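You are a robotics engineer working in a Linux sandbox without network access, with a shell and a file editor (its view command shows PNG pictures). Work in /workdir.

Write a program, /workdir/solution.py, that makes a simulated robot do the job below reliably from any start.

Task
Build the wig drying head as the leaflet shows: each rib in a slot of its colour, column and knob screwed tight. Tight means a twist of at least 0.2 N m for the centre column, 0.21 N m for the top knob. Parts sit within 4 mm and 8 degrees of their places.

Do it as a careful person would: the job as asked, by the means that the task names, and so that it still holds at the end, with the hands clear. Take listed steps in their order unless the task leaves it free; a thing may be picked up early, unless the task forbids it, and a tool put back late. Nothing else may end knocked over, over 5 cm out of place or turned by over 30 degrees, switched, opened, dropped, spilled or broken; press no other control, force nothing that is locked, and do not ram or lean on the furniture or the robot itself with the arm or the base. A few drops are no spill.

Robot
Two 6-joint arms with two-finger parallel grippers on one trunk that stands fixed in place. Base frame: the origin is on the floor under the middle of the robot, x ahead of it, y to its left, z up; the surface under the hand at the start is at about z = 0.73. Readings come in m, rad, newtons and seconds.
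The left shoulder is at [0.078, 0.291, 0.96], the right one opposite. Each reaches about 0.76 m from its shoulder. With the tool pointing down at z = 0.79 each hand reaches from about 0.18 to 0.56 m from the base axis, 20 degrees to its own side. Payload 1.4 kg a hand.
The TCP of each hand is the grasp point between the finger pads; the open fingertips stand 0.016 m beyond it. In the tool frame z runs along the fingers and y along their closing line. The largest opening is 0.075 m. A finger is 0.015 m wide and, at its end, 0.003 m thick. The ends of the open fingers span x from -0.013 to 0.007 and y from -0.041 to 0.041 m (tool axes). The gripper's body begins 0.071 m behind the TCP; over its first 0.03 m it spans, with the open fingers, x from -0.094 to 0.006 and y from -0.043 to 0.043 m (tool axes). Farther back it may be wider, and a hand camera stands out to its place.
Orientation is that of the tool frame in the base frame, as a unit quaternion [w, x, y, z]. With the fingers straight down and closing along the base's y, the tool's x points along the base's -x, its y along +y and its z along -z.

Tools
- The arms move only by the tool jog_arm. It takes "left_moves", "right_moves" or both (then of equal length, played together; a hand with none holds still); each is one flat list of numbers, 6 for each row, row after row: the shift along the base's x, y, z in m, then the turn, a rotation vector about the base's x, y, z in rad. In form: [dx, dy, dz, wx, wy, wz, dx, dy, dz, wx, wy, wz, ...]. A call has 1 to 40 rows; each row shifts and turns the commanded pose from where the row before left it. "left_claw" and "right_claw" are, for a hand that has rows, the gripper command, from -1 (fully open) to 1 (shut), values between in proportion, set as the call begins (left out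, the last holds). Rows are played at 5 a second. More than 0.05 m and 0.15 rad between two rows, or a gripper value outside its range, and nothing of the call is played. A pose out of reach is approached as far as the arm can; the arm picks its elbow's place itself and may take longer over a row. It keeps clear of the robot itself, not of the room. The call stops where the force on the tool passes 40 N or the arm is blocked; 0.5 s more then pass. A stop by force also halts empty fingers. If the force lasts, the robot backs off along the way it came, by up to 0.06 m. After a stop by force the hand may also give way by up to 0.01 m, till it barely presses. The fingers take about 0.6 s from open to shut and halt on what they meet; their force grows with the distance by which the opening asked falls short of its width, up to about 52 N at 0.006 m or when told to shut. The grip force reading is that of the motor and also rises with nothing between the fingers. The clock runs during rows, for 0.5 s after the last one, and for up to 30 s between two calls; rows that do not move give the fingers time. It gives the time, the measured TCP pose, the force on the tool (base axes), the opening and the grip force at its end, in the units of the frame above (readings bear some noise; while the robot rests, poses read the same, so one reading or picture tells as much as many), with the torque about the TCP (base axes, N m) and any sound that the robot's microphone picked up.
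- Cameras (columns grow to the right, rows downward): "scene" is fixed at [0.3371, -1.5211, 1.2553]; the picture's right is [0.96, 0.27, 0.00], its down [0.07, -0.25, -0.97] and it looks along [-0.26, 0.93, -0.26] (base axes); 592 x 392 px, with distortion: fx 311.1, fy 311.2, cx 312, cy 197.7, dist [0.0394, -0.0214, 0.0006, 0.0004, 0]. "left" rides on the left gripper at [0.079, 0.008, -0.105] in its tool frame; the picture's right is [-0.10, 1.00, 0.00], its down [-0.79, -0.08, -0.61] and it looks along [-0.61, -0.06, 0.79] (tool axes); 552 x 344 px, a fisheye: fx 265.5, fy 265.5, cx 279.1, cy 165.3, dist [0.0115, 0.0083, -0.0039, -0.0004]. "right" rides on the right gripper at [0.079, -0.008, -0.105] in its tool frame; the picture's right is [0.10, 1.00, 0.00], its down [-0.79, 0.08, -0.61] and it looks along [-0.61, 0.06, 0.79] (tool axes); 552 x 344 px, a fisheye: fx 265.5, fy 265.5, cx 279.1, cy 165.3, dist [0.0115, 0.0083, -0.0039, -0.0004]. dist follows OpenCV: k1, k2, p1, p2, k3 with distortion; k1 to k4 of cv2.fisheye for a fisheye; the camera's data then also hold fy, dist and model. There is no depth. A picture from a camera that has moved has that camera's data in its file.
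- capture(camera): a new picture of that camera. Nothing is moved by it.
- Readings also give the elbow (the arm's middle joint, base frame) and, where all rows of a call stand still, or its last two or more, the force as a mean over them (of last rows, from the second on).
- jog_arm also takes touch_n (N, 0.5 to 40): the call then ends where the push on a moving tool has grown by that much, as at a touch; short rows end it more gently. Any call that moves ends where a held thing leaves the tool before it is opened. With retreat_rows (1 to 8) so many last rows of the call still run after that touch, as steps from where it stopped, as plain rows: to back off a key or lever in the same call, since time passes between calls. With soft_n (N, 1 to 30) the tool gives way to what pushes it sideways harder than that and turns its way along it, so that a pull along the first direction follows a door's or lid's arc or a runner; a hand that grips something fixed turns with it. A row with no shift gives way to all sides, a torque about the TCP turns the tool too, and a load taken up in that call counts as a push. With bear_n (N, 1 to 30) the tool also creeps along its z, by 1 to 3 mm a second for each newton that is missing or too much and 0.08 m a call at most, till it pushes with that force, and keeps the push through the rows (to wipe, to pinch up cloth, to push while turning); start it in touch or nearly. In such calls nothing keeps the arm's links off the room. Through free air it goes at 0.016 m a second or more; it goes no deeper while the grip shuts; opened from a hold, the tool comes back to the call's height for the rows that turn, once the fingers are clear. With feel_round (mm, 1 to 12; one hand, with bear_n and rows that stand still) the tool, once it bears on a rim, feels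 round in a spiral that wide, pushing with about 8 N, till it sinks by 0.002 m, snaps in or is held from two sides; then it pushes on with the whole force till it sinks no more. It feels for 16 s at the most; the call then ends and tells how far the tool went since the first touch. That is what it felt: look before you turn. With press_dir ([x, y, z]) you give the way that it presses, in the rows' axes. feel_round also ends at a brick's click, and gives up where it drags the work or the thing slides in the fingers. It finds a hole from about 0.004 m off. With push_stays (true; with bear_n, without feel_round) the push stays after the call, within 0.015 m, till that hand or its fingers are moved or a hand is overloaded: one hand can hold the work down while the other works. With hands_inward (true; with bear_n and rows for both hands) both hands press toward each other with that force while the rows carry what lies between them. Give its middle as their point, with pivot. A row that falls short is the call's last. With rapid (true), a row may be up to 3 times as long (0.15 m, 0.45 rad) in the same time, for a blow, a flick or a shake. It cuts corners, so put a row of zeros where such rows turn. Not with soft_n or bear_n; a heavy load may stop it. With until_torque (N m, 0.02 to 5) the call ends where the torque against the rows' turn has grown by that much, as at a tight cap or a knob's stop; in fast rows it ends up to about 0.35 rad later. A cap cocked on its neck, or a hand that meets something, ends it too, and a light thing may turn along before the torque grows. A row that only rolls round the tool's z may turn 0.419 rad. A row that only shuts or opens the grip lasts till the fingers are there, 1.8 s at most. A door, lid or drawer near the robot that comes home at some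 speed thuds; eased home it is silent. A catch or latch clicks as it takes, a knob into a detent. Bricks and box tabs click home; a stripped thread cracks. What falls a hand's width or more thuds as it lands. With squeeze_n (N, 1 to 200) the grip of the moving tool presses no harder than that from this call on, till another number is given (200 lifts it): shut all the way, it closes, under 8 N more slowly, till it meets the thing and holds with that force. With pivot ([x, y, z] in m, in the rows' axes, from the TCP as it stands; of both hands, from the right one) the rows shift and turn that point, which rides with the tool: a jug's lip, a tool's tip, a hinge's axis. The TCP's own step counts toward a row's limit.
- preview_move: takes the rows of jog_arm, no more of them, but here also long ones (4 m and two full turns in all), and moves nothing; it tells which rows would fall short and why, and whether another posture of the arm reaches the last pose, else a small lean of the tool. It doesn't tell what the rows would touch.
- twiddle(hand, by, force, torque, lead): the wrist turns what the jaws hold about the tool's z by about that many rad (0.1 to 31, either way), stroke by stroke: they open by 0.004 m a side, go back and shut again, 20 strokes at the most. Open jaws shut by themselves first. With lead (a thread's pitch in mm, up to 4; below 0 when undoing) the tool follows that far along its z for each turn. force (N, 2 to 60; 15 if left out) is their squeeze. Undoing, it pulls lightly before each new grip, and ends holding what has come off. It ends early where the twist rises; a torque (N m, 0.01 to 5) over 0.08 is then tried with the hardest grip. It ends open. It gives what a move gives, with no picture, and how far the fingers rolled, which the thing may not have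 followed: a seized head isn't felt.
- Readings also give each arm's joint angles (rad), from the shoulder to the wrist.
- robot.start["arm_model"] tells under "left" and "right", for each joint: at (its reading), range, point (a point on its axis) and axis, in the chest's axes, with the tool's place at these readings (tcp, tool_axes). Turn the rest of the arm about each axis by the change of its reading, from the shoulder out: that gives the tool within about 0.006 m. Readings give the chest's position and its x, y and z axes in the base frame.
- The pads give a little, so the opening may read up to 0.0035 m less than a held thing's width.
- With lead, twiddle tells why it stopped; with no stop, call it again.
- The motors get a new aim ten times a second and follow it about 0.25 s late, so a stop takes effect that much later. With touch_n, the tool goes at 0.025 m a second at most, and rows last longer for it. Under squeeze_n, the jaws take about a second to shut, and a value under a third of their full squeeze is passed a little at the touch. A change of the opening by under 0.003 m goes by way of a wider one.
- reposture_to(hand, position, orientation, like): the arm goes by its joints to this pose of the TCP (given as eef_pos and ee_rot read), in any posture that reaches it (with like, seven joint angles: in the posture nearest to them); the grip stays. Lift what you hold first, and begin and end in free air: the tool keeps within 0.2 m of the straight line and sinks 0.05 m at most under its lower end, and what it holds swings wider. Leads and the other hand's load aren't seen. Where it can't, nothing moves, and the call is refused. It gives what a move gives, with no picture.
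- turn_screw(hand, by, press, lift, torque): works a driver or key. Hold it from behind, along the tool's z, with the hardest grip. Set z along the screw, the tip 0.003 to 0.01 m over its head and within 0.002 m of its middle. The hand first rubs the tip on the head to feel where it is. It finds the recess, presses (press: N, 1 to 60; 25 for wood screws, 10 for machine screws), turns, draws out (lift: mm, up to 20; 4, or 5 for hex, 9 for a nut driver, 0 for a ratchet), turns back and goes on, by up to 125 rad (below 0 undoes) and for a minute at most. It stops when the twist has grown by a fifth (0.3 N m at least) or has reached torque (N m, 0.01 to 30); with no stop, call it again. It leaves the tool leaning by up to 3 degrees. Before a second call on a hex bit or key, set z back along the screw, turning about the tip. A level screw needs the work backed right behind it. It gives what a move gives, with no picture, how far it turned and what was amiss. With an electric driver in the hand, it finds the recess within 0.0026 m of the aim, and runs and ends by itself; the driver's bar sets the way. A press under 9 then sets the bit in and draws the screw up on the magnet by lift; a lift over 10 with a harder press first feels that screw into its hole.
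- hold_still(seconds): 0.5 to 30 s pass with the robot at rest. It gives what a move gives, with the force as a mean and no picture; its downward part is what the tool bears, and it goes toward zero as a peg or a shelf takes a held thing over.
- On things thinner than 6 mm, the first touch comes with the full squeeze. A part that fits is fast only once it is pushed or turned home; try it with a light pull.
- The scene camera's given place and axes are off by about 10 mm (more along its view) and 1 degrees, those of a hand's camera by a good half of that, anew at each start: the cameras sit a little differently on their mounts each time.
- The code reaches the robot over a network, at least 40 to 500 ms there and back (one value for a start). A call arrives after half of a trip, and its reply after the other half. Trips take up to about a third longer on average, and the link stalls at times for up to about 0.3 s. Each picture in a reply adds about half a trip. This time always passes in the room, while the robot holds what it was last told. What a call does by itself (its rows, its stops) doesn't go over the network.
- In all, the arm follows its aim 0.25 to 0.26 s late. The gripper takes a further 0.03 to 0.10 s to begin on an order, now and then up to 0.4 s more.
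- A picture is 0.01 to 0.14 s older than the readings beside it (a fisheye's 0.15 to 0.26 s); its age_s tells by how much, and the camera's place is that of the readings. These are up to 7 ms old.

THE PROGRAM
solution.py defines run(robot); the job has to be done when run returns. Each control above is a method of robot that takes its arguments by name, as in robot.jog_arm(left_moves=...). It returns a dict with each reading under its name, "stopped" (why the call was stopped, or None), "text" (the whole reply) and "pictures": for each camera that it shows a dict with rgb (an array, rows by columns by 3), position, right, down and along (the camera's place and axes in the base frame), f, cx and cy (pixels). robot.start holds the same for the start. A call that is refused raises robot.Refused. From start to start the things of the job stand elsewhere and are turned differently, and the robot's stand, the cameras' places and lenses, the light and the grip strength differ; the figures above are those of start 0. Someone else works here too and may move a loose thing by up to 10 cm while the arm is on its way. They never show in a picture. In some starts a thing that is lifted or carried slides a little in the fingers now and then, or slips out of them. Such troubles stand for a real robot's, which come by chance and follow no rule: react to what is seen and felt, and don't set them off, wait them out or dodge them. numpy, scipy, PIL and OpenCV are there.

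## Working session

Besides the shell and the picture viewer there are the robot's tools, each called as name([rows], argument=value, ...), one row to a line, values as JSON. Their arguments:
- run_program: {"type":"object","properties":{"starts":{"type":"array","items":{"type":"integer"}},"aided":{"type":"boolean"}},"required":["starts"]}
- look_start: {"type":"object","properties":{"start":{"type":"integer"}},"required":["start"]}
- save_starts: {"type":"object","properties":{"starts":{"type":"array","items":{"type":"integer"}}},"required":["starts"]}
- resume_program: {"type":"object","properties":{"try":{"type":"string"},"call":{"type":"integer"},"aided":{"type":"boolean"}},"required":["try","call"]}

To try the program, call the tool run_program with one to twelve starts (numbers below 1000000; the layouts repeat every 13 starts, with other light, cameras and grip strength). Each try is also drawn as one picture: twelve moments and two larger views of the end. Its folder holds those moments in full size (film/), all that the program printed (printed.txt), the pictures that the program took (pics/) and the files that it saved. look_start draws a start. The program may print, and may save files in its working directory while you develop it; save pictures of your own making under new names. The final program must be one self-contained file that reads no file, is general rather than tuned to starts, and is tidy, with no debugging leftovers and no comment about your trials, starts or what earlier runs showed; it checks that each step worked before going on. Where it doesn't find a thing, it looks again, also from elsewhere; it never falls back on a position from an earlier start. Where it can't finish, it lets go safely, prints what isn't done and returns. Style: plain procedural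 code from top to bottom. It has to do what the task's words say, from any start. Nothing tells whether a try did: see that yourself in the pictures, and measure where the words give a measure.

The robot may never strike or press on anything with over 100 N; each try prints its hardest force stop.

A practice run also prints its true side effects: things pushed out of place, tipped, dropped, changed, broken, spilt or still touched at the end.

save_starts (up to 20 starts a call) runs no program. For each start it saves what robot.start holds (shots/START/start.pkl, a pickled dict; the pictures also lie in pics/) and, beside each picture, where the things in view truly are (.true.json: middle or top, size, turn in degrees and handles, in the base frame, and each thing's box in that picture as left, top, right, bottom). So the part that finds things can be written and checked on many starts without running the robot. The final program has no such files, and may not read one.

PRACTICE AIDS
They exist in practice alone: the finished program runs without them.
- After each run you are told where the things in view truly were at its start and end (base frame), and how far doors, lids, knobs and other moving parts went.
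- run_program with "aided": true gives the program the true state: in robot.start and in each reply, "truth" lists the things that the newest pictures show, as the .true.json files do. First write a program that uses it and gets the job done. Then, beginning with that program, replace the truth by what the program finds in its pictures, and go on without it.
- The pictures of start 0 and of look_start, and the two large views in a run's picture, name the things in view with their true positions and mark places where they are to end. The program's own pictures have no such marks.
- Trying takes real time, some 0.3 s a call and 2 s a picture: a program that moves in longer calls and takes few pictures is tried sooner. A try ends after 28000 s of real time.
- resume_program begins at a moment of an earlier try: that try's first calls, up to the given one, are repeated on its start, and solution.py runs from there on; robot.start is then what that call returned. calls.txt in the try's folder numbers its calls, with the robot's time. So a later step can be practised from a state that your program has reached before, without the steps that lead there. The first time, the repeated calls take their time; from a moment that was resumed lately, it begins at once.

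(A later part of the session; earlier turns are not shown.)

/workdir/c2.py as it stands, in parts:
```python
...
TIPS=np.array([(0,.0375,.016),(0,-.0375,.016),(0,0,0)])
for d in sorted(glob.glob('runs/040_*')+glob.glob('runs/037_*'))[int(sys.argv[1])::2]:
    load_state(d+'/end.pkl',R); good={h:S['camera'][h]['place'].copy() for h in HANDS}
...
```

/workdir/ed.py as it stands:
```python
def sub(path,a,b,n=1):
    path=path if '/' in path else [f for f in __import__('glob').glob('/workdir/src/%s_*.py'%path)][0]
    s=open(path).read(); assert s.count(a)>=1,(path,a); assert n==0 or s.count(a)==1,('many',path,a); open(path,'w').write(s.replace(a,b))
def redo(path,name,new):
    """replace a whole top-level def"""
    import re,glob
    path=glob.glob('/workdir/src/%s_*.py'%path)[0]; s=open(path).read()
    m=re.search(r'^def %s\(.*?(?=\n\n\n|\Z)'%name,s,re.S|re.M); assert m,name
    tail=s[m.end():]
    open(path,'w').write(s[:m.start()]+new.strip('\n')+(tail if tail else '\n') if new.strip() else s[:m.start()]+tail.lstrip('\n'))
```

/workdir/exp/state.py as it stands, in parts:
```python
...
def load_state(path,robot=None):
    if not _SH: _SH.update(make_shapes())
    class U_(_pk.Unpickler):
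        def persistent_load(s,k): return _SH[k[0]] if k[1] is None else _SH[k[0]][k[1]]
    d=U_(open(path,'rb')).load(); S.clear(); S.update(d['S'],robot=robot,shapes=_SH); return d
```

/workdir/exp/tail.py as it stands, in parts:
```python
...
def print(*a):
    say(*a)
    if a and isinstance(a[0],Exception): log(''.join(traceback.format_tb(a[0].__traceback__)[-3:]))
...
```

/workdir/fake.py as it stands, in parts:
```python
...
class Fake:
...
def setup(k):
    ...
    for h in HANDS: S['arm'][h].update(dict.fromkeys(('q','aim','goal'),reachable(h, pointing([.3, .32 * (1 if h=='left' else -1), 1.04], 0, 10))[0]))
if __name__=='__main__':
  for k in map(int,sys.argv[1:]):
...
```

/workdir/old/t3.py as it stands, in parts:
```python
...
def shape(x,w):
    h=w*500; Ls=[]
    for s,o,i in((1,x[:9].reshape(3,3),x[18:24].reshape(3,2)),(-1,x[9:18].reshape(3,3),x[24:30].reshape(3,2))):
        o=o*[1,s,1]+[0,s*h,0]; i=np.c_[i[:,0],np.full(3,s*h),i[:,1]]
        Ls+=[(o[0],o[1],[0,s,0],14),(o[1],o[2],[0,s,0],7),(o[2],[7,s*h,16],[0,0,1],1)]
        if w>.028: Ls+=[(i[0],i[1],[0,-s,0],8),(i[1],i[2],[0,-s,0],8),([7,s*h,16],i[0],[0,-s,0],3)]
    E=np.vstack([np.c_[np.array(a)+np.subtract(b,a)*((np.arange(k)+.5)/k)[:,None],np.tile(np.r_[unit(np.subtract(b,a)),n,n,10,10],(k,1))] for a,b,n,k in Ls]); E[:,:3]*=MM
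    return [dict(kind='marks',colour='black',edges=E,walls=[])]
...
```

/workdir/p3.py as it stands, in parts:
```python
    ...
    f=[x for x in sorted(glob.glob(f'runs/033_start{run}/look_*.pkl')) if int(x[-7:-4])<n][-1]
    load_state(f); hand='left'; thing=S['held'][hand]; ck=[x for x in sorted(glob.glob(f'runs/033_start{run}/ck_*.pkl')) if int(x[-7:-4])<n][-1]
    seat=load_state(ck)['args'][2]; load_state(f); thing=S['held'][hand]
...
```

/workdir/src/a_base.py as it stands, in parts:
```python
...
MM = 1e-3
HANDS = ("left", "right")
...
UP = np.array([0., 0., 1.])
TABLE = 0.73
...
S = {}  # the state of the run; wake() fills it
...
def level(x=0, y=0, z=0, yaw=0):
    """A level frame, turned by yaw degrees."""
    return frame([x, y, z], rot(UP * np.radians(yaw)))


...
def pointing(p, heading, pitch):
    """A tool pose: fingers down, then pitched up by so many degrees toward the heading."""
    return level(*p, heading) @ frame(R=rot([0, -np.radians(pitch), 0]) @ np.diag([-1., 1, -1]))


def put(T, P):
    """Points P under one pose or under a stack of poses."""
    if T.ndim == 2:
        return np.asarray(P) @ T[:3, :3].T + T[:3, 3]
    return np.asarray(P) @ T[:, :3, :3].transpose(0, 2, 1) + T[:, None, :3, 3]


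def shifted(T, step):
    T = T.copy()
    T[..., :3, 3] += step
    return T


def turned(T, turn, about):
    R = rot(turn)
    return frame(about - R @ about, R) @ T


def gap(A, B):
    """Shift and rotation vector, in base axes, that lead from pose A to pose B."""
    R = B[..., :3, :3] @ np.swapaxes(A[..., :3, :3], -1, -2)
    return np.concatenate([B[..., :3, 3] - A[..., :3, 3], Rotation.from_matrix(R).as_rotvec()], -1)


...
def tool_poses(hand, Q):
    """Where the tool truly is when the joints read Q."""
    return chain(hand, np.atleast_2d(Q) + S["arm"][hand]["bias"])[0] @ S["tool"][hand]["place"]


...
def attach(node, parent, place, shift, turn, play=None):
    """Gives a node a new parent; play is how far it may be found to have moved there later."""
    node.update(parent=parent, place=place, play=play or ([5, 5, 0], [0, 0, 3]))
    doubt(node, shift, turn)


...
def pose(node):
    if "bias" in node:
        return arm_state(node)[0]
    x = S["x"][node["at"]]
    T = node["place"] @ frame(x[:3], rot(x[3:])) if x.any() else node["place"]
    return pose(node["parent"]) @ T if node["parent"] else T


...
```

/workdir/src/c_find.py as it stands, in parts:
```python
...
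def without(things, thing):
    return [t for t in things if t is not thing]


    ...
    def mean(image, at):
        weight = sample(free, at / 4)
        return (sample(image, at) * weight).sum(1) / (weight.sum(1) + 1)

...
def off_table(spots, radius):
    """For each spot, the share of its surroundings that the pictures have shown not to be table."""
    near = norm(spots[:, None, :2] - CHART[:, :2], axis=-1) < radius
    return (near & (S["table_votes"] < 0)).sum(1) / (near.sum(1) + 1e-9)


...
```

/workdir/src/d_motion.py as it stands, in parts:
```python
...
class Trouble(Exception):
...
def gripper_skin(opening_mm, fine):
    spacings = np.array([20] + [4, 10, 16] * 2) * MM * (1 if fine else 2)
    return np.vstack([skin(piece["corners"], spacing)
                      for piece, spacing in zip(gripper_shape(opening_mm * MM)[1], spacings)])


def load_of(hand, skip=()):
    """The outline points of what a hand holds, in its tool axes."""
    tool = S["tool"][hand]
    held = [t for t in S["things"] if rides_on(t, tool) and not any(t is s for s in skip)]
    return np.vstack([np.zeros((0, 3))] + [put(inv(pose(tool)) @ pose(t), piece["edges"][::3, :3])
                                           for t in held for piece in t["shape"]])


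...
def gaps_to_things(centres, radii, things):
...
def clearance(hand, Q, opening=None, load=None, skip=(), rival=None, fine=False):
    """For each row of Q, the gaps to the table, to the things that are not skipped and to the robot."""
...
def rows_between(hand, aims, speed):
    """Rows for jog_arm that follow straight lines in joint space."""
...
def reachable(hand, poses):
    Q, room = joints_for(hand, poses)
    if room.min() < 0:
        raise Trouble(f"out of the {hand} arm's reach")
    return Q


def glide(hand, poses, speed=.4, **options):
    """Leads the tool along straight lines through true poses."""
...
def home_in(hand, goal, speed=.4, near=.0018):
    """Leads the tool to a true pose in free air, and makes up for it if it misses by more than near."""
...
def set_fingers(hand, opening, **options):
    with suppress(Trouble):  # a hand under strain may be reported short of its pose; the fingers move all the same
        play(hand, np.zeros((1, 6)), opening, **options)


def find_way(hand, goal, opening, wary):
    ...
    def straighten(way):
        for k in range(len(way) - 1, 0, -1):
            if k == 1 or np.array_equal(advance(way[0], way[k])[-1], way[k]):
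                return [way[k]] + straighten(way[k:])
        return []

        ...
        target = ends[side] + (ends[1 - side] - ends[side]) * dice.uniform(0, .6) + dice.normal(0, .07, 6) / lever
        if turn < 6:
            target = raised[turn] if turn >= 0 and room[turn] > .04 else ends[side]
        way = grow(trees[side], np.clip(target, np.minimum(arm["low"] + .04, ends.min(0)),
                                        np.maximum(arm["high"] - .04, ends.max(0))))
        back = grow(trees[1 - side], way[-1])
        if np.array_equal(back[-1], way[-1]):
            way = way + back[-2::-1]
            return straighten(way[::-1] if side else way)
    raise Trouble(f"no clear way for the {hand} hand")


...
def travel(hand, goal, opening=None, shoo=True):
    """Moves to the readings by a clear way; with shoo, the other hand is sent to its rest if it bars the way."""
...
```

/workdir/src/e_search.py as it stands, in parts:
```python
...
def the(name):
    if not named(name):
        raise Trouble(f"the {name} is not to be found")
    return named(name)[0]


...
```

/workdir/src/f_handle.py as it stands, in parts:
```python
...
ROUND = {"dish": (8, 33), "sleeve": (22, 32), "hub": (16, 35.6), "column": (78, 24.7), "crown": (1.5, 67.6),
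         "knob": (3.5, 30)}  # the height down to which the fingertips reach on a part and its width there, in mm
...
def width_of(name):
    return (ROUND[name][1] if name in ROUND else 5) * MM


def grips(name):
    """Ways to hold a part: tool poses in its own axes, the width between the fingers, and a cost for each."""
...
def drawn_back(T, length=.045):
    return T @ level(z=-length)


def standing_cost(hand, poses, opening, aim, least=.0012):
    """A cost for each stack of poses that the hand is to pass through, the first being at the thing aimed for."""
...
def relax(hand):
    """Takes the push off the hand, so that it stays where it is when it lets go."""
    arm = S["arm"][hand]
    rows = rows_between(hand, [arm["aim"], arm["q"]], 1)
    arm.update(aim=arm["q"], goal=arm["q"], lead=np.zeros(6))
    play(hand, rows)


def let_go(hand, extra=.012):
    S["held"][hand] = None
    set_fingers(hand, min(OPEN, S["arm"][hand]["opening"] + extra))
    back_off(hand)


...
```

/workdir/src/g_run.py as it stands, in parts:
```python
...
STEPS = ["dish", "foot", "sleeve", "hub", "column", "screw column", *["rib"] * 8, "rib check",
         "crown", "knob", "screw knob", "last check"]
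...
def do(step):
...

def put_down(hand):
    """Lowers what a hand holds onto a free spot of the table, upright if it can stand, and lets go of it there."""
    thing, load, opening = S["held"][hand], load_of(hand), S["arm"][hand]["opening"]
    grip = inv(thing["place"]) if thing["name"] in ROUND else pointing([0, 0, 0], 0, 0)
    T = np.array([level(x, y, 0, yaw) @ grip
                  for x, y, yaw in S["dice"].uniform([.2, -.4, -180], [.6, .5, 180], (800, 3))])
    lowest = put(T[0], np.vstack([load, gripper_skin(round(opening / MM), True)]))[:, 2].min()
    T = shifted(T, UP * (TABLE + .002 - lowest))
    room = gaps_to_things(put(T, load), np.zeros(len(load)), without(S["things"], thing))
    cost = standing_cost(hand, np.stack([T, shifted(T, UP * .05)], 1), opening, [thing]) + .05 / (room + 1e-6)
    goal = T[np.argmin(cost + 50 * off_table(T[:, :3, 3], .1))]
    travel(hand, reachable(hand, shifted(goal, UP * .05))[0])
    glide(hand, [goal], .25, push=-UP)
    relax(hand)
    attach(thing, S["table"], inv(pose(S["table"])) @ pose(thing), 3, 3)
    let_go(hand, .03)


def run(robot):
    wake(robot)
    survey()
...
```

View /workdir/runs/041_start153/film.png

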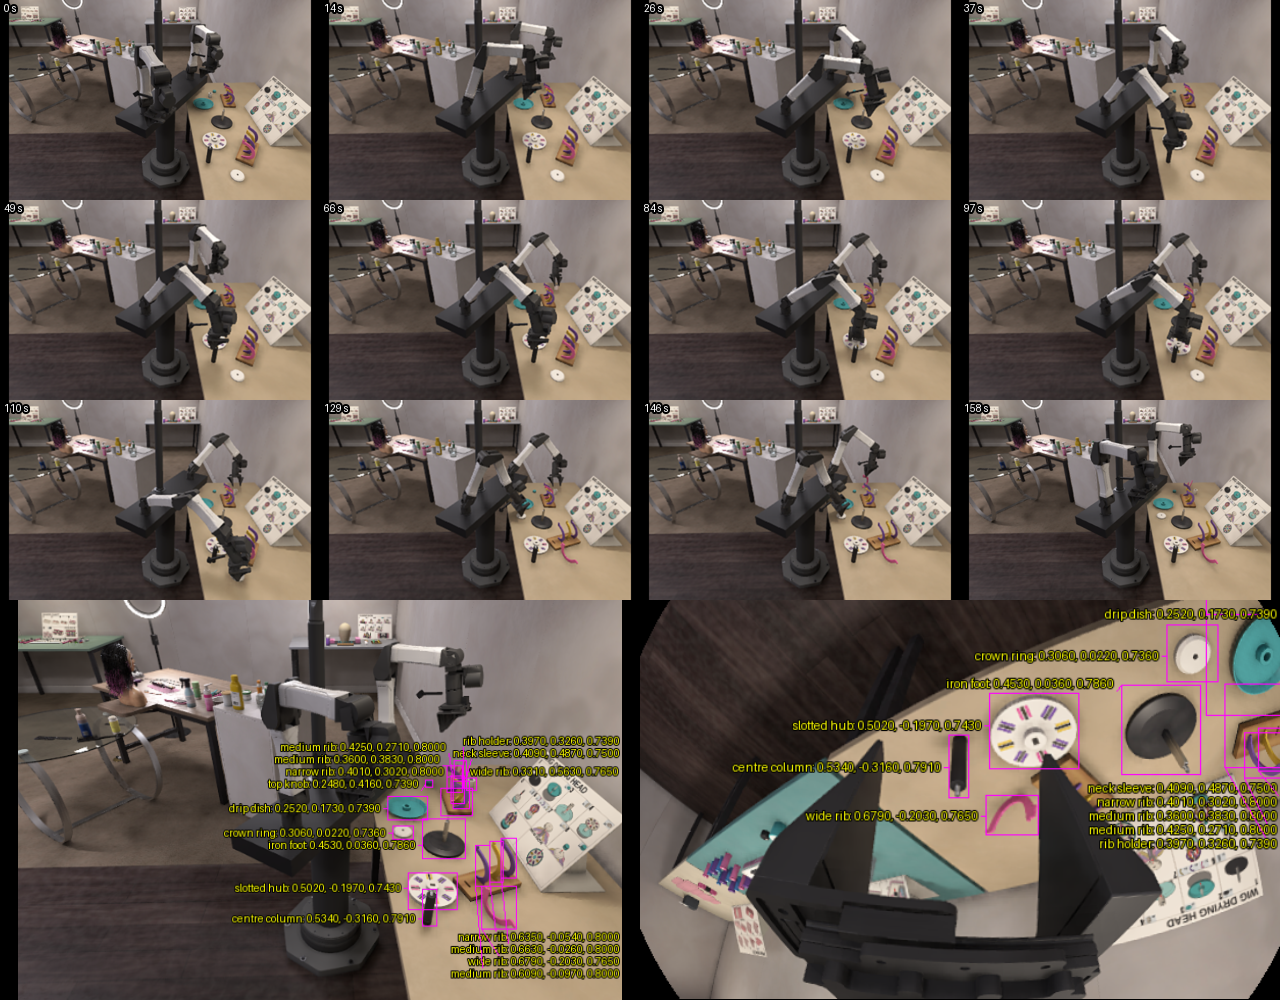

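```bash
cd /workdir && ls runs/041_start153 runs/041_start153/film | tr '\n' ' '; sed -n 1,52p fake.py | cut -c1-220; grep -E "^ +(70|72|85) .*look" runs/041_start153/log.txt | cut -c1-250; sed -n 78,81p runs/041_start153/calls.txt
```

```text
runs/041_start153: calls.txt end.pkl film film.png log.txt look_003.pkl look_006.pkl look_009.pkl look_012.pkl look_015.pkl look_018.pkl look_021.pkl look_023.pkl look_034.pkl look_037.pkl look_039.pkl look_050.pkl look_053.pkl look_055.pkl look_067.pkl look_070.pkl look_072.pkl look_085.pkl look_088.pkl look_090.pkl look_101.pkl o_003.jpg o_006.jpg o_009.jpg o_012.jpg o_015.jpg o_018.jpg o_021.jpg o_023.jpg o_034.jpg o_037.jpg o_039.jpg o_050.jpg o_053.jpg o_055.jpg o_067.jpg o_070.jpg o_072.jpg o_085.jpg o_088.jpg o_090.jpg o_101.jpg pic_003.pkl pic_006.pkl pic_009.pkl pic_012.pkl pic_015.pkl pic_018.pkl pic_021.pkl pic_023.pkl pic_034.pkl pic_037.pkl pic_039.pkl pic_050.pkl pic_053.pkl pic_055.pkl pic_067.pkl pic_070.pkl pic_072.pkl pic_085.pkl pic_088.pkl pic_090.pkl pic_101.pkl pics printed.txt solution.py  runs/041_start153/film: 00_0s.png 01_14s.png 02_26s.png 03_37s.png 04_49s.png 05_66s.png 06_84s.png 07_97s.png 08_110s.png 09_129s.png 10_146s.png 11_158s.png """planner test: kinematic fake robot, perfect knowledge"""
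exec(open("/workdir/dev.py").read())
import traceback
class Fake:
    class Refused(Exception): pass
    def __init__(s,start): s.start=start; s.clock=0; s.calls=0; s.looks=0; s.open={h:.075 for h in HANDS}; s.width=None
    def preview_move(s,**k): assert len(list(k.values())[0])<=240; return {'text':'ok'}
    def jog_arm(s,**k):
        s.calls+=1; r={'stopped':None,'text':''}
        for h in HANDS:
            a=S['arm'][h]; q=a['q']
            if h+'_moves' in k:
                rows=np.reshape(k[h+'_moves'],(-1,6)); s.clock+=len(rows)*.2+.8
                m=3 if k.get('rapid') else 1; assert norm(rows[:,:3],axis=1).max()<=.05*m and norm(rows[:,3:],axis=1).max()<=.15*m
                q=a['goal']
            if h+'_claw' in k:
                s.open[h]=(1-k[h+'_claw'])/2*OPEN or s.width-.001
            T=chain(h,q[None])[0][0]; x,y,z,w=Rotation.from_matrix(T[:3,:3]).as_quat()
            s.turns=getattr(s,'turns',0)+(k.get('squeeze_n',200)<200 and h=='left'); r[h+'_torque']=[0,0,.5*(s.turns>10)]
            r.update({h+'_joint angles':np.insert(q,2,0),h+'_eef_pos':T[:3,3],h+'_ee_rot':[w,x,y,z],h+'_opening':s.open[h]})
        return r
def look(hand):
    S['robot'].looks+=1
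    for t in S['things']: t['support']=1
    S['P']=S['P']*.3
    return dict(blind_view(hand),edges=[dict(node=t,weight=np.ones(1),support=1) for t in S['things']])
def read_post(v):
    f=the('foot'); f['shape']=[f['shape'][0],S['shapes']['post'][0],f['shape'][2]]; f['read']=True
def post_score(v,f,yaw,s): return .4*(yaw==0)
_fw=find_way
def find_way(*a):
    t=time.time(); w=_fw(*a)
    if time.time()-t>1.5 or len(w)>3: print('      way %.1f s'%(time.time()-t),len(w))
    return w
_ci=close_in
def close_in(hand,thing,grip,width):
    S['robot'].width=width; T=pose(thing)@grip; q=joints_for(hand,T)
    print('   take',hand[0],thing['name'],'at',(grip[:3,3]*1e3).round(),'pitch %.0f head %.0f'%(np.degrees(np.arccos(-T[2,2])),np.degrees(np.arctan2(T[1,2]-T[1,0],T[0,2]-T[0,0]))),T[:3,3],'room',q[1],flush=True)
    _ci(hand,thing,grip,width)
_ls=longest_stroke
def longest_stroke(t,o):
    r=_ls(t,o); S['robot'].width=o-.022; S['robot'].turns=0; print('   stroke',r[0],r[1][[0,-1]],r[2]); return r
_ti=thread_in
def thread_in(hand,thing,seat):
    base=the(MOUNTS[thing['name']].base); print('   ways',len(ways_in(hand,thing,seat)))
    T=over_seat(thing,seat,0); q=joints_for(hand,T); o=pose(S['camera'][OTHER[hand]])[:3,3]-pose(thing)[:3,3]
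    print('   put ',hand[0],'slot %.0f'%yaw_of(pose(base)@seat),'pitch %.0f head %.0f'%(np.degrees(np.arccos(-T[2,2])),np.degrees(np.arctan2(T[1,2]-T[1,0],T[0,2]-T[0,0]))),'room',q[1],'gaps',clearance(hand,q[0],load=np.z
    _ti(hand,thing,seat)
_ca=caught
def caught(h):
    low=pose(S['tool'][h]); _ca(h); glide(h,[low]); return True
def setup(k):
  70  102 look r fing 94; hold 89; colu 86 e[ 0  4 -0]; crow 97 e[ 0  4 -0]; pu9; ye9; pi9; pu9
  72  104 look r fing 82; hub 99 e[-0  3 -1]; hold 82; crow 97 e[ 0  4 -0]; pu8; ye9; pi9; pu9
  85  125 look r fing 85; foot 89 e[-2  2 -0]; dish 75 e[-4  2 -1]; hold 89 e[-5  2 -1]; knob 95 e[-6  1 -1]; pi9; ye9; pu9; crow 93 e[-4  0  1]; hold 24; ye0; pu0
78 111.6 s jog_arm
79 115.8 s preview_move
80 120.0 s jog_arm
81 122.0 s jog_arm
```

```bash
cd /workdir && cat > c4.py <<'EOF'
src=open('/workdir/fake.py').read(); exec(src[:src.index('def setup')])
np.set_printoptions(precision=1,suppress=True,linewidth=200)
R=Fake(None); load_state('runs/041_start153/look_072.pkl',R); h='right'; crown=the('crown'); S['reply']={'stopped':None}
G,width,liking=grips('crown'); T=pose(S['tool'][h]); grip=G[np.argmin(norm(gap(drawn_back(pose(crown)@G,.02),T)*[1,1,1,.1,.1,.1],axis=1))]
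R.width=width; R.open[h]=S['arm'][h]['opening']; R.open['left']=S['arm']['left']['opening']
home_in(h,pose(crown)@grip); set_fingers(h,0); attach(crown,S['tool'][h],inv(grip),1,1); S['held'][h]=crown
glide(h,[shifted(pose(S['tool'][h]),UP*.017)]); print(pose(S['tool'][h])[:3,3]*1e3)
_d=drive
def drive(hand,Q,*a,**k):
    last=S['arm'][hand]['q']; load=load_of(hand)
    for q in Q:
        line=np.linspace(last,q,14); c=clearance(hand,line,rival=S['arm']['left']['q'],fine=True)*1e3; P=tool_poses(hand,line)[:,:3,3]*1e3
        if k.get('halts'):
            print('leg',np.degrees(q-last),len(rows_between(hand,[last,q],1)),'rows')
            for p,g in zip(P,c): print('  ',p,g)
        last=q
    _d(hand,Q,*a,**k)
put_down(h)
EOF
python3 c4.py
```

```text
[ 665.4 -335.6  767. ]
      way 3.1 s 5
leg [  6.4  -9.8   2.4   6.8   4.7 -14.4] 3 rows
   [ 665.4 -335.6  767. ] [ 16.6  21.6 206. ]
   [ 665.4 -332.2  772.6] [ 21.6  22.9 206. ]
   [ 665.4 -328.8  778.2] [ 26.7  22.2 206. ]
   [ 665.3 -325.4  783.9] [ 31.7  23.3 205.9]
   [ 665.1 -322.   789.5] [ 36.8  23.  205.7]
   [ 664.9 -318.6  795.2] [ 41.9  22.7 205.5]
   [ 664.5 -315.2  800.8] [ 47.1  22.5 205.4]
   [ 664.1 -311.8  806.5] [ 52.2  22.1 205.2]
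   [ 663.6 -308.4  812.2] [ 57.4  24.  205.1]
   [ 663.1 -305.   817.8] [ 62.5  26.4 204.9]
   [ 662.4 -301.6  823.5] [ 67.7  26.4 204.7]
   [ 661.7 -298.2  829.2] [ 72.9  27.  204.6]
   [ 660.9 -294.8  834.9] [ 78.1  26.1 204.4]
   [ 660.1 -291.4  840.6] [ 83.3  25.3 204.2]
leg [ -1.2 -11.2  12.5 -36.4   4.4 -30.6] 6 rows
   [ 660.1 -291.4  840.6] [ 83.3  25.3 204.2]
   [ 669.  -294.8  849.2] [ 90.7  30.1 204.3]
   [ 677.7 -298.1  858.4] [ 98.7  36.4 204.3]
   [ 686.  -301.4  868.1] [107.1  44.  204.3]
   [ 693.8 -304.7  878.4] [116.1  60.  204.3]
   [ 701.3 -308.1  889.3] [125.8  60.  204.4]
   [ 708.2 -311.3  900.6] [136.1  60.  204.4]
   [ 714.7 -314.6  912.4] [146.9  60.  204.4]
   [ 720.6 -317.8  924.7] [158.2  60.  204.5]
   [ 726.  -321.   937.5] [170.1  60.  204.5]
   [ 730.8 -324.2  950.6] [174.   60.  204.5]
   [ 734.9 -327.3  964.1] [174.   60.  204.6]
   [ 738.4 -330.4  978. ] [174.   60.  204.6]
   [ 741.2 -333.4  992.1] [174.   60.  204.6]
leg [ 19.2 -14.2  11.2  49.3 -26.3   3. ] 8 rows
   [ 741.2 -333.4  992.1] [174.   60.  204.6]
   [ 732.4 -310.1  983. ] [174.   60.  204.1]
   [ 721.7 -287.2  974.2] [174.   60.  203.6]
   [ 709.2 -265.   966. ] [174.   60.  203.1]
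   [ 694.9 -243.6  958.3] [174.   60.  202.6]
   [ 679.  -222.9  951.2] [174.   60.  202.1]
   [ 661.5 -203.2  944.9] [174.   60.  201.6]
   [ 642.5 -184.5  939.3] [174.   60.  201.1]
   [ 622.3 -166.9  934.6] [171.4  60.  200.6]
   [ 600.8 -150.4  930.8] [169.1  60.  200.1]
   [ 578.3 -135.1  928. ] [168.   60.  199.5]
   [ 554.9 -121.1  926.2] [168.  60. 199.]
   [ 530.7 -108.4  925.4] [169.3  60.  198.5]
   [505.9 -96.9 925.7] [171.8  60.  198. ]
leg [13.   1.4  3.7  8.7 27.1 29.2] 5 rows
   [505.9 -96.9 925.7] [171.8  60.  198. ]
   [499.4 -95.6 920.8] [167.3  60.  197.7]
   [493.  -94.5 916.3] [162.4  60.  197.3]
   [486.5 -93.5 912. ] [157.3  60.  197. ]
   [480.1 -92.7 907.9] [152.1  60.  196.6]
   [473.6 -92.  904.2] [147.2  60.  196.3]
   [467.2 -91.5 900.8] [142.5  60.  195.9]
   [460.8 -91.1 897.6] [138.1  60.  195.6]
   [454.5 -90.9 894.7] [134.   60.  195.2]
   [448.3 -90.8 892.1] [130.3  60.  194.9]
   [442.2 -90.7 889.7] [126.8  60.  194.6]
   [436.2 -90.8 887.6] [123.7  60.  194.2]
   [430.2 -91.  885.7] [120.9  60.  193.9]
   [424.4 -91.2 884.1] [118.4  60.  193.5]
leg [ 21.2 -12.   46.3 -60.1   1.9  29.8] 5 rows
   [424.4 -91.2 884.1] [118.4  60.  193.5]
   [419.  -79.1 875.3] [110.4  60.  189.4]
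   [412.7 -67.5 866.8] [102.7  60.  184.2]
   [405.7 -56.2 858.6] [ 95.5  60.  179.2]
   [397.9 -45.5 850.9] [ 88.8  60.  168.6]
   [389.3 -35.4 843.5] [ 82.5  60.  154. ]
   [380.1 -25.8 836.6] [ 76.7  60.  139.3]
   [370.2 -16.9 830.1] [ 71.4  60.  124.5]
   [359.8  -8.6 824.2] [ 66.6  60.  109.8]
   [348.7  -1.1 818.7] [62.5 60.  95.2]
   [337.2   5.7 813.8] [58.9 60.  80.7]
   [325.2  11.7 809.4] [56.  60.  66.6]
   [312.8  16.9 805.6] [53.7 60.  53. ]
   [300.   21.3 802.5] [52.  60.  39.3]
```

```bash
cd /workdir && cat > c5.py <<'EOF'
src=open('/workdir/fake.py').read(); exec(src[:src.index('def setup')])
np.set_printoptions(precision=1,suppress=True,linewidth=200)
rng=np.random.default_rng(int(sys.argv[1]))
_d=drive
def drive(hand,Q,*a,**k):
    last=S['arm'][hand]['q']; load=load_of(hand)
    if k.get('halts'):
        out=[]; n=0
        for q in Q:
            line=np.linspace(last,q,60); c=clearance(hand,line,fine=True)*1e3; P=tool_poses(hand,line)[:,:3,3]*1e3; i=c[:,1].argmin()
            n+=len(rows_between(hand,[last,q],1))+1; out.append('%.0f@%s'%(c[i,1],P[i].round())); last=q
        print(n,'rows',*out,flush=True)
    _d(hand,Q,*a,**k)
find_way=_fw
for trial in range(14):
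    R=Fake(None); load_state('runs/041_start153/look_072.pkl',R); h='right'; crown=the('crown'); S['reply']={'stopped':None}
    G,width,liking=grips('crown'); T=pose(S['tool'][h]); grip=G[np.argmin(norm(gap(drawn_back(pose(crown)@G,.02),T)*[1,1,1,.1,.1,.1],axis=1))]
    R.width=width; R.open[h]=S['arm'][h]['opening']; R.open['left']=S['arm']['left']['opening']
    home_in(h,pose(crown)@grip); set_fingers(h,0); attach(crown,S['tool'][h],inv(grip),1,1); S['held'][h]=crown
    glide(h,[turned(shifted(pose(S['tool'][h]),UP*.017+[-.003,-.003,0]+rng.normal(0,.002,3)),rng.normal(0,.015,3),pose(S['tool'][h])[:3,3])])
    put_down(h)
EOF
(python3 c5.py 0 > /tmp/a & python3 c5.py 1 > /tmp/b; wait); cat /tmp/a /tmp/b | cut -c1-200; python3 - <<'EOF'
import cv2,numpy as np
d='/workdir/runs/041_start153/'
a=cv2.imread(d+'film/08_110s.png'); print(a.shape); h,w=a.shape[:2]
a=cv2.resize(a[int(h*.4):,int(w*.45):],None,fx=1.6,fy=1.6,interpolation=cv2.INTER_CUBIC); b=cv2.imread(d+'o_072.jpg'); b=cv2.resize(b,None,fx=a.shape[0]/b.shape[0],fy=a.shape[0]/b.shape[0])
cv2.imwrite('/tmp/a.png',np.hstack([a,b[:a.shape[0]]]))
EOF
```

```text
17 rows 23@[ 661. -324.  810.] 17@[ 627. -294.  816.] 14@[ 603. -258.  806.]
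19 rows 19@[ 665. -336.  766.] 13@[ 623. -271.  822.] 20@[418. -19. 806.]
33 rows 19@[ 658. -339.  765.] 26@[ 652. -293.  839.] 60@[ 731. -337.  988.] 60@[637. -55. 986.] 60@[423. -93. 882.]
15 rows 14@[ 624. -302.  780.] 19@[420. -18. 801.]
18 rows 16@[ 661. -313.  809.] 20@[ 617. -266.  835.] 21@[418. -19. 806.]
34 rows 22@[ 659. -313.  807.] 26@[ 654. -291.  842.] 60@[ 737. -338.  990.] 60@[639. -55. 988.] 60@[423. -92. 884.]
28 rows 24@[ 658. -310.  811.] 25@[ 654. -289.  842.] 60@[ 735. -338.  992.] 22@[411. -17. 853.]
19 rows 22@[ 660. -317.  804.] 17@[ 616. -281.  812.] 19@[ 599. -271.  804.] 52@[381. -26. 838.]
33 rows 22@[ 666. -336.  768.] 34@[ 664. -324.  831.] 60@[ 742. -333.  994.] 60@[506. -97. 926.] 52@[381. -26. 837.]
28 rows 20@[ 659. -338.  768.] 32@[ 658. -326.  831.] 60@[ 732. -337.  991.] 23@[410. -17. 852.]
35 rows 27@[ 662. -341.  771.] 27@[ 675. -292.  809.] 60@[ 737. -339.  994.] 60@[ 504. -100.  926.] 60@[424. -93. 885.]
33 rows 20@[ 665. -322.  808.] 26@[ 662. -311.  837.] 60@[ 741. -332.  994.] 60@[506. -97. 926.] 52@[381. -26. 837.]
33 rows 24@[ 663. -315.  807.] 26@[ 657. -291.  845.] 60@[ 738. -337.  996.] 60@[505. -99. 926.] 60@[424. -92. 884.]
33 rows 17@[ 662. -334.  767.] 29@[ 661. -322.  831.] 60@[ 736. -332.  992.] 60@[503. -98. 924.] 60@[423. -92. 883.]
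33 rows 23@[ 663. -337.  768.] 45@[ 663. -337.  828.] 60@[ 740. -334.  992.] 60@[505. -98. 926.] 53@[381. -27. 837.]
17 rows 23@[ 660. -323.  809.] 17@[ 623. -291.  814.] 15@[ 602. -257.  806.]
32 rows 20@[ 654. -286.  842.] 20@[ 654. -286.  842.] 60@[ 737. -338.  990.] 60@[504. -99. 924.] 60@[423. -92. 883.]
19 rows 16@[ 657. -306.  823.] 16@[ 624. -277.  826.] 21@[ 603. -266.  815.] 60@[424. -92. 885.]
33 rows 22@[ 649. -286.  844.] 22@[ 649. -286.  844.] 60@[ 732. -341.  990.] 60@[638. -57. 987.] 60@[423. -94. 883.]
33 rows 23@[ 665. -313.  809.] 28@[ 660. -289.  845.] 60@[ 747. -340.  990.] 60@[644. -53. 989.] 51@[382. -26. 837.]
27 rows 23@[ 654. -289.  842.] 23@[ 654. -289.  842.] 54@[ 615. -169.  932.] 23@[411. -17. 852.]
17 rows 23@[ 661. -325.  810.] 17@[ 627. -296.  814.] 14@[ 603. -259.  805.]
18 rows 22@[ 664. -337.  768.] 19@[ 623. -298.  807.] 17@[422. -17. 802.]
18 rows 23@[ 663. -325.  812.] 17@[ 628. -296.  816.] 19@[419. -18. 802.]
33 rows 20@[ 663. -338.  765.] 25@[ 657. -292.  840.] 60@[ 738. -336.  990.] 60@[640. -53. 988.] 60@[424. -92. 883.]
18 rows 22@[ 663. -337.  764.] 20@[ 618. -295.  802.] 17@[422. -17. 801.]
28 rows 20@[ 661. -337.  767.] 31@[ 659. -325.  831.] 60@[ 734. -336.  991.] 23@[411. -17. 853.]
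28 rows 21@[ 662. -340.  768.] 32@[ 660. -327.  830.] 60@[ 733. -338.  993.] 23@[411. -17. 853.]
(400, 640, 3)
```

View /tmp/a.png

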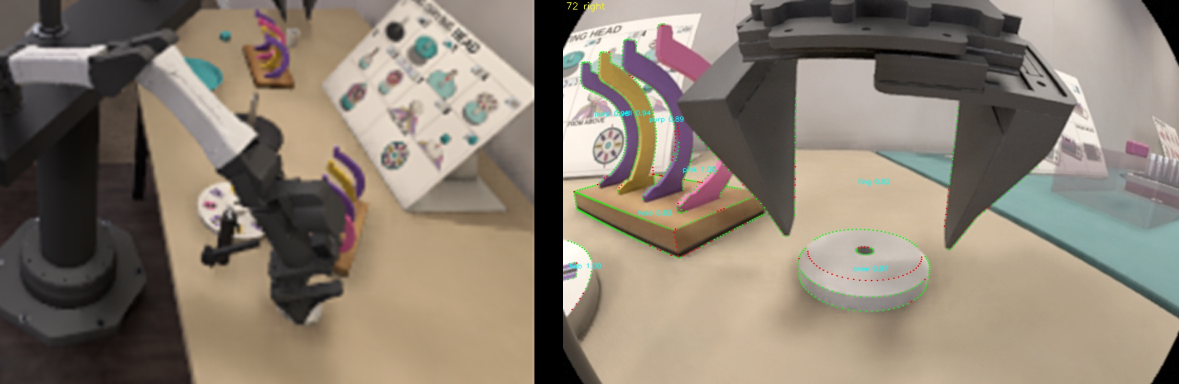

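```bash
cd /workdir && python3 - <<'EOF'
from ed import *
redo('g','put_down','''
def put_down(hand):
    """Lowers what a hand holds onto a free spot of the table, upright if it can stand and else as flat as it goes."""
    thing, load, opening = S["held"][hand], load_of(hand), S["arm"][hand]["opening"]
    T = np.array([level(x, y, 0, yaw) @ (inv(thing["place"]) if thing["name"] in ROUND else
                                         pointing([0, 0, 0], 0, pitch) @ level(yaw=roll))
                  for x, y, yaw, pitch, roll in S["dice"].uniform([.25, -.3, -180, -30, -90], [.55, .35, 180, 75, 90],
                                                                  (2000, 5))])
    T[:, 2, 3] += TABLE + .002 - put(T, np.vstack([load, gripper_skin(round(opening / MM), False)]))[..., 2].min(1)
    points = put(T, load)
    middles = points.mean(1)
    room = gaps_to_things(points, np.zeros(len(load)), without(S["things"], thing))
    cost = standing_cost(hand, np.stack([T, shifted(T, UP * .05)], 1), opening, [thing], least=.015)
    goal = T[np.argmin(cost + .05 / room.clip(1e-6) + 50 * (off_table(middles, .13) + middles[:, 2]))]
    travel(hand, reachable(hand, shifted(goal, UP * .05))[0])
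    glide(hand, [goal], .25, push=-UP)
    relax(hand)
    attach(thing, S["table"], inv(pose(S["table"])) @ pose(thing), 3, 3)
    let_go(hand, .03)
''')
EOF
cat > c6.py <<'EOF'
src=open('/workdir/fake.py').read(); exec(src[:src.index('def setup')])
np.set_printoptions(precision=1,suppress=True,linewidth=200)
for d in sorted(glob.glob('runs/040_*'))[int(sys.argv[1])::4]:
  for f in sorted(glob.glob(d+'/ck_*.pkl'))[::2]:
    R=Fake(None); st=load_state(f,R); S['reply']={'stopped':None}
    if st['fn']!='mount': continue
    h=st['args'][0]; thing=S['held'][h]; R.open={k:S['arm'][k]['opening'] for k in HANDS}; R.width=width_of(thing['name']); t0=time.time()
    try:
        put_down(h); m=put(pose(thing),thing['shape'][0]['edges'][:,:3]); print(d[-3:],h[0],thing['name'],(m.mean(0)-UP*TABLE)*1e3,'low %.0f'%((m[:,2].min()-TABLE)*1e3),'edge %.2f'%off_table(m.mean(0)[None],.13)[0],'%.0fs'%(time.time()-t0),flush=True)
    except Trouble as e: print(d[-3:],h[0],thing['name'],e)
EOF
(timeout 280 python3 c6.py 0 > /tmp/a & timeout 280 python3 c6.py 1 > /tmp/b; wait); cat /tmp/a /tmp/b | grep -v "  way"
```

```text
140 l dish [258.9 160.2  12.2] low 2 edge 0.04 5s
140 l yellow [ 483.7 -132.4   34.1] low 2 edge 0.00 5s
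144 l dish [306.4 167.3  12.2] low 2 edge 0.02 4s
144 l purple [488.8 -80.8  29.9] low 2 edge 0.00 8s
144 l purple [523.2  71.5  31.5] low 2 edge 0.00 8s
144 l purple [ 523.5 -186.2   42.5] low 1 edge 0.00 5s
144 l purple [512.4 -30.7  33.7] low 1 edge 0.00 5s
144 l yellow [517.8  88.   21.8] low 2 edge 0.00 5s
144 l pink [553.7 104.1  26.2] low 2 edge 0.01 5s
148 l dish [326.5 133.7  12.2] low 2 edge 0.00 5s
148 l pink [ 489.1 -164.1   39.2] low 2 edge 0.00 21s
148 l purple [287.  195.8  35.9] low 2 edge 0.00 7s
148 l purple [509.4  87.9  41.7] low 1 edge 0.00 5s
148 l purple [506.1 -69.6  37.6] low 1 edge 0.00 8s
148 l yellow [534.5   2.7  36. ] low 2 edge 0.00 6s
148 l pink [ 498.9 -117.9   44.4] low 2 edge 0.00 10s
148 r crown [ 504.5 -145.9    8.9] low 2 edge 0.00 4s
148 l knob [520.8  91.4  10.4] low 2 edge 0.00 6s
141 l dish [274.6 135.9  12.2] low 2 edge 0.01 4s
141 l purple [301.1 264.8  44.5] low 2 edge 0.00 6s
141 l purple [543.8   6.   35. ] low 2 edge 0.00 5s
141 l purple [513.    0.3  37.8] low 1 edge 0.00 8s
141 l purple [498.3 -80.7  45. ] low 2 edge 0.00 6s
141 l yellow [515.   96.3  50.5] low 2 edge 0.00 5s
141 l pink [519.2  82.5  37.3] low 2 edge 0.00 5s
145 r dish [337.5  84.3  12.2] low 2 edge 0.00 4s
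145 l purple [489.5 112.   39.9] low 1 edge 0.00 6s
145 l purple [512.2  39.   43.1] low 2 edge 0.00 7s
145 l purple [462.1 -54.2  35.6] low 1 edge 0.00 6s
145 l yellow [500.7 151.7  39.1] low 2 edge 0.00 5s
145 l pink [501.   83.   35.8] low 2 edge 0.00 4s
145 l purple [532.   63.1  25.1] low 2 edge 0.00 6s
145 r crown [ 549.4 -250.1    8.9] low 2 edge 0.00 6s
149 l dish [285.3 154.8  12.2] low 2 edge 0.04 5s
149 l pink [ 537.4 -215.3   32.9] low 1 edge 0.00 29s
149 l purple [544.5 -27.4  31.7] low 2 edge 0.00 6s
149 l purple [524.7 -27.   35.3] low 2 edge 0.00 5s
149 l yellow [517.   -0.8  37. ] low 1 edge 0.00 4s
149 l pink [483.3 -36.1  32.5] low 2 edge 0.00 4s
149 l purple [537.2 -20.5  31.3] low 2 edge 0.00 4s
149 r crown [529.5 -83.3  10.8] low 4 edge 0.00 5s
149 l knob [501.4 110.6  10.4] low 2 edge 0.00 6s
```

```bash
cd /workdir && cat > c7.py <<'EOF'
"""how many turns does find_way need in the job, and how tight are its ways"""
src=open('/workdir/fake.py').read(); exec(src[:src.index("if __name__=='__main__'")])
import re,builtins
code=open('/workdir/src/d_motion.py').read(); code=re.search(r'^def find_way\(.*?(?=\n\n\n)',code,re.S|re.M).group(0)
exec(code.replace("            return straighten(","            LOG.append((turn,STEP,(at_ends[:,1]*1e3).round().tolist()))\n            return straighten("))
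def print(*a,**k): pass
for k in map(int,sys.argv[1:]):
    R=setup(k); LOG=[]
    try:
        for STEP in STEPS: do(STEP)
    except Trouble as e: builtins.print('TROUBLE',STEP,e)
    builtins.print(k,len(LOG),'direct',sum(l[0]<0 for l in LOG),[l for l in LOG if l[0]>=20],flush=True)
EOF
(timeout 560 python3 c7.py 0 2 > /tmp/a & timeout 560 python3 c7.py 5 9 > /tmp/b; wait); cat /tmp/a /tmp/b
```

```text
0 77 direct 40 [(60, 'foot', [18.0, 18.0]), (20, 'rib', [12.0, 60.0]), (43, 'rib', [60.0, 9.0]), (21, 'rib', [60.0, 9.0]), (29, 'rib', [8.0, 8.0]), (63, 'rib', [12.0, 9.0]), (30, 'rib', [8.0, 11.0]), (64, 'rib', [12.0, 9.0]), (25, 'knob', [35.0, 19.0])]
2 76 direct 44 [(32, 'rib', [60.0, 9.0]), (49, 'rib', [33.0, 42.0]), (27, 'rib', [60.0, 9.0]), (24, 'rib', [12.0, 8.0]), (118, 'rib', [8.0, 12.0]), (24, 'rib', [12.0, 9.0]), (98, 'rib', [12.0, 9.0])]
5 75 direct 38 [(27, 'rib', [11.0, 60.0]), (29, 'rib', [60.0, 9.0]), (84, 'rib', [8.0, 60.0]), (26, 'rib', [8.0, 11.0]), (55, 'rib', [12.0, 9.0])]
9 76 direct 38 [(27, 'rib', [60.0, 9.0]), (73, 'rib', [45.0, 9.0]), (42, 'rib', [8.0, 8.0]), (24, 'rib', [12.0, 9.0]), (34, 'rib', [12.0, 9.0]), (24, 'rib', [60.0, 60.0]), (28, 'knob', [60.0, 19.0])]
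```

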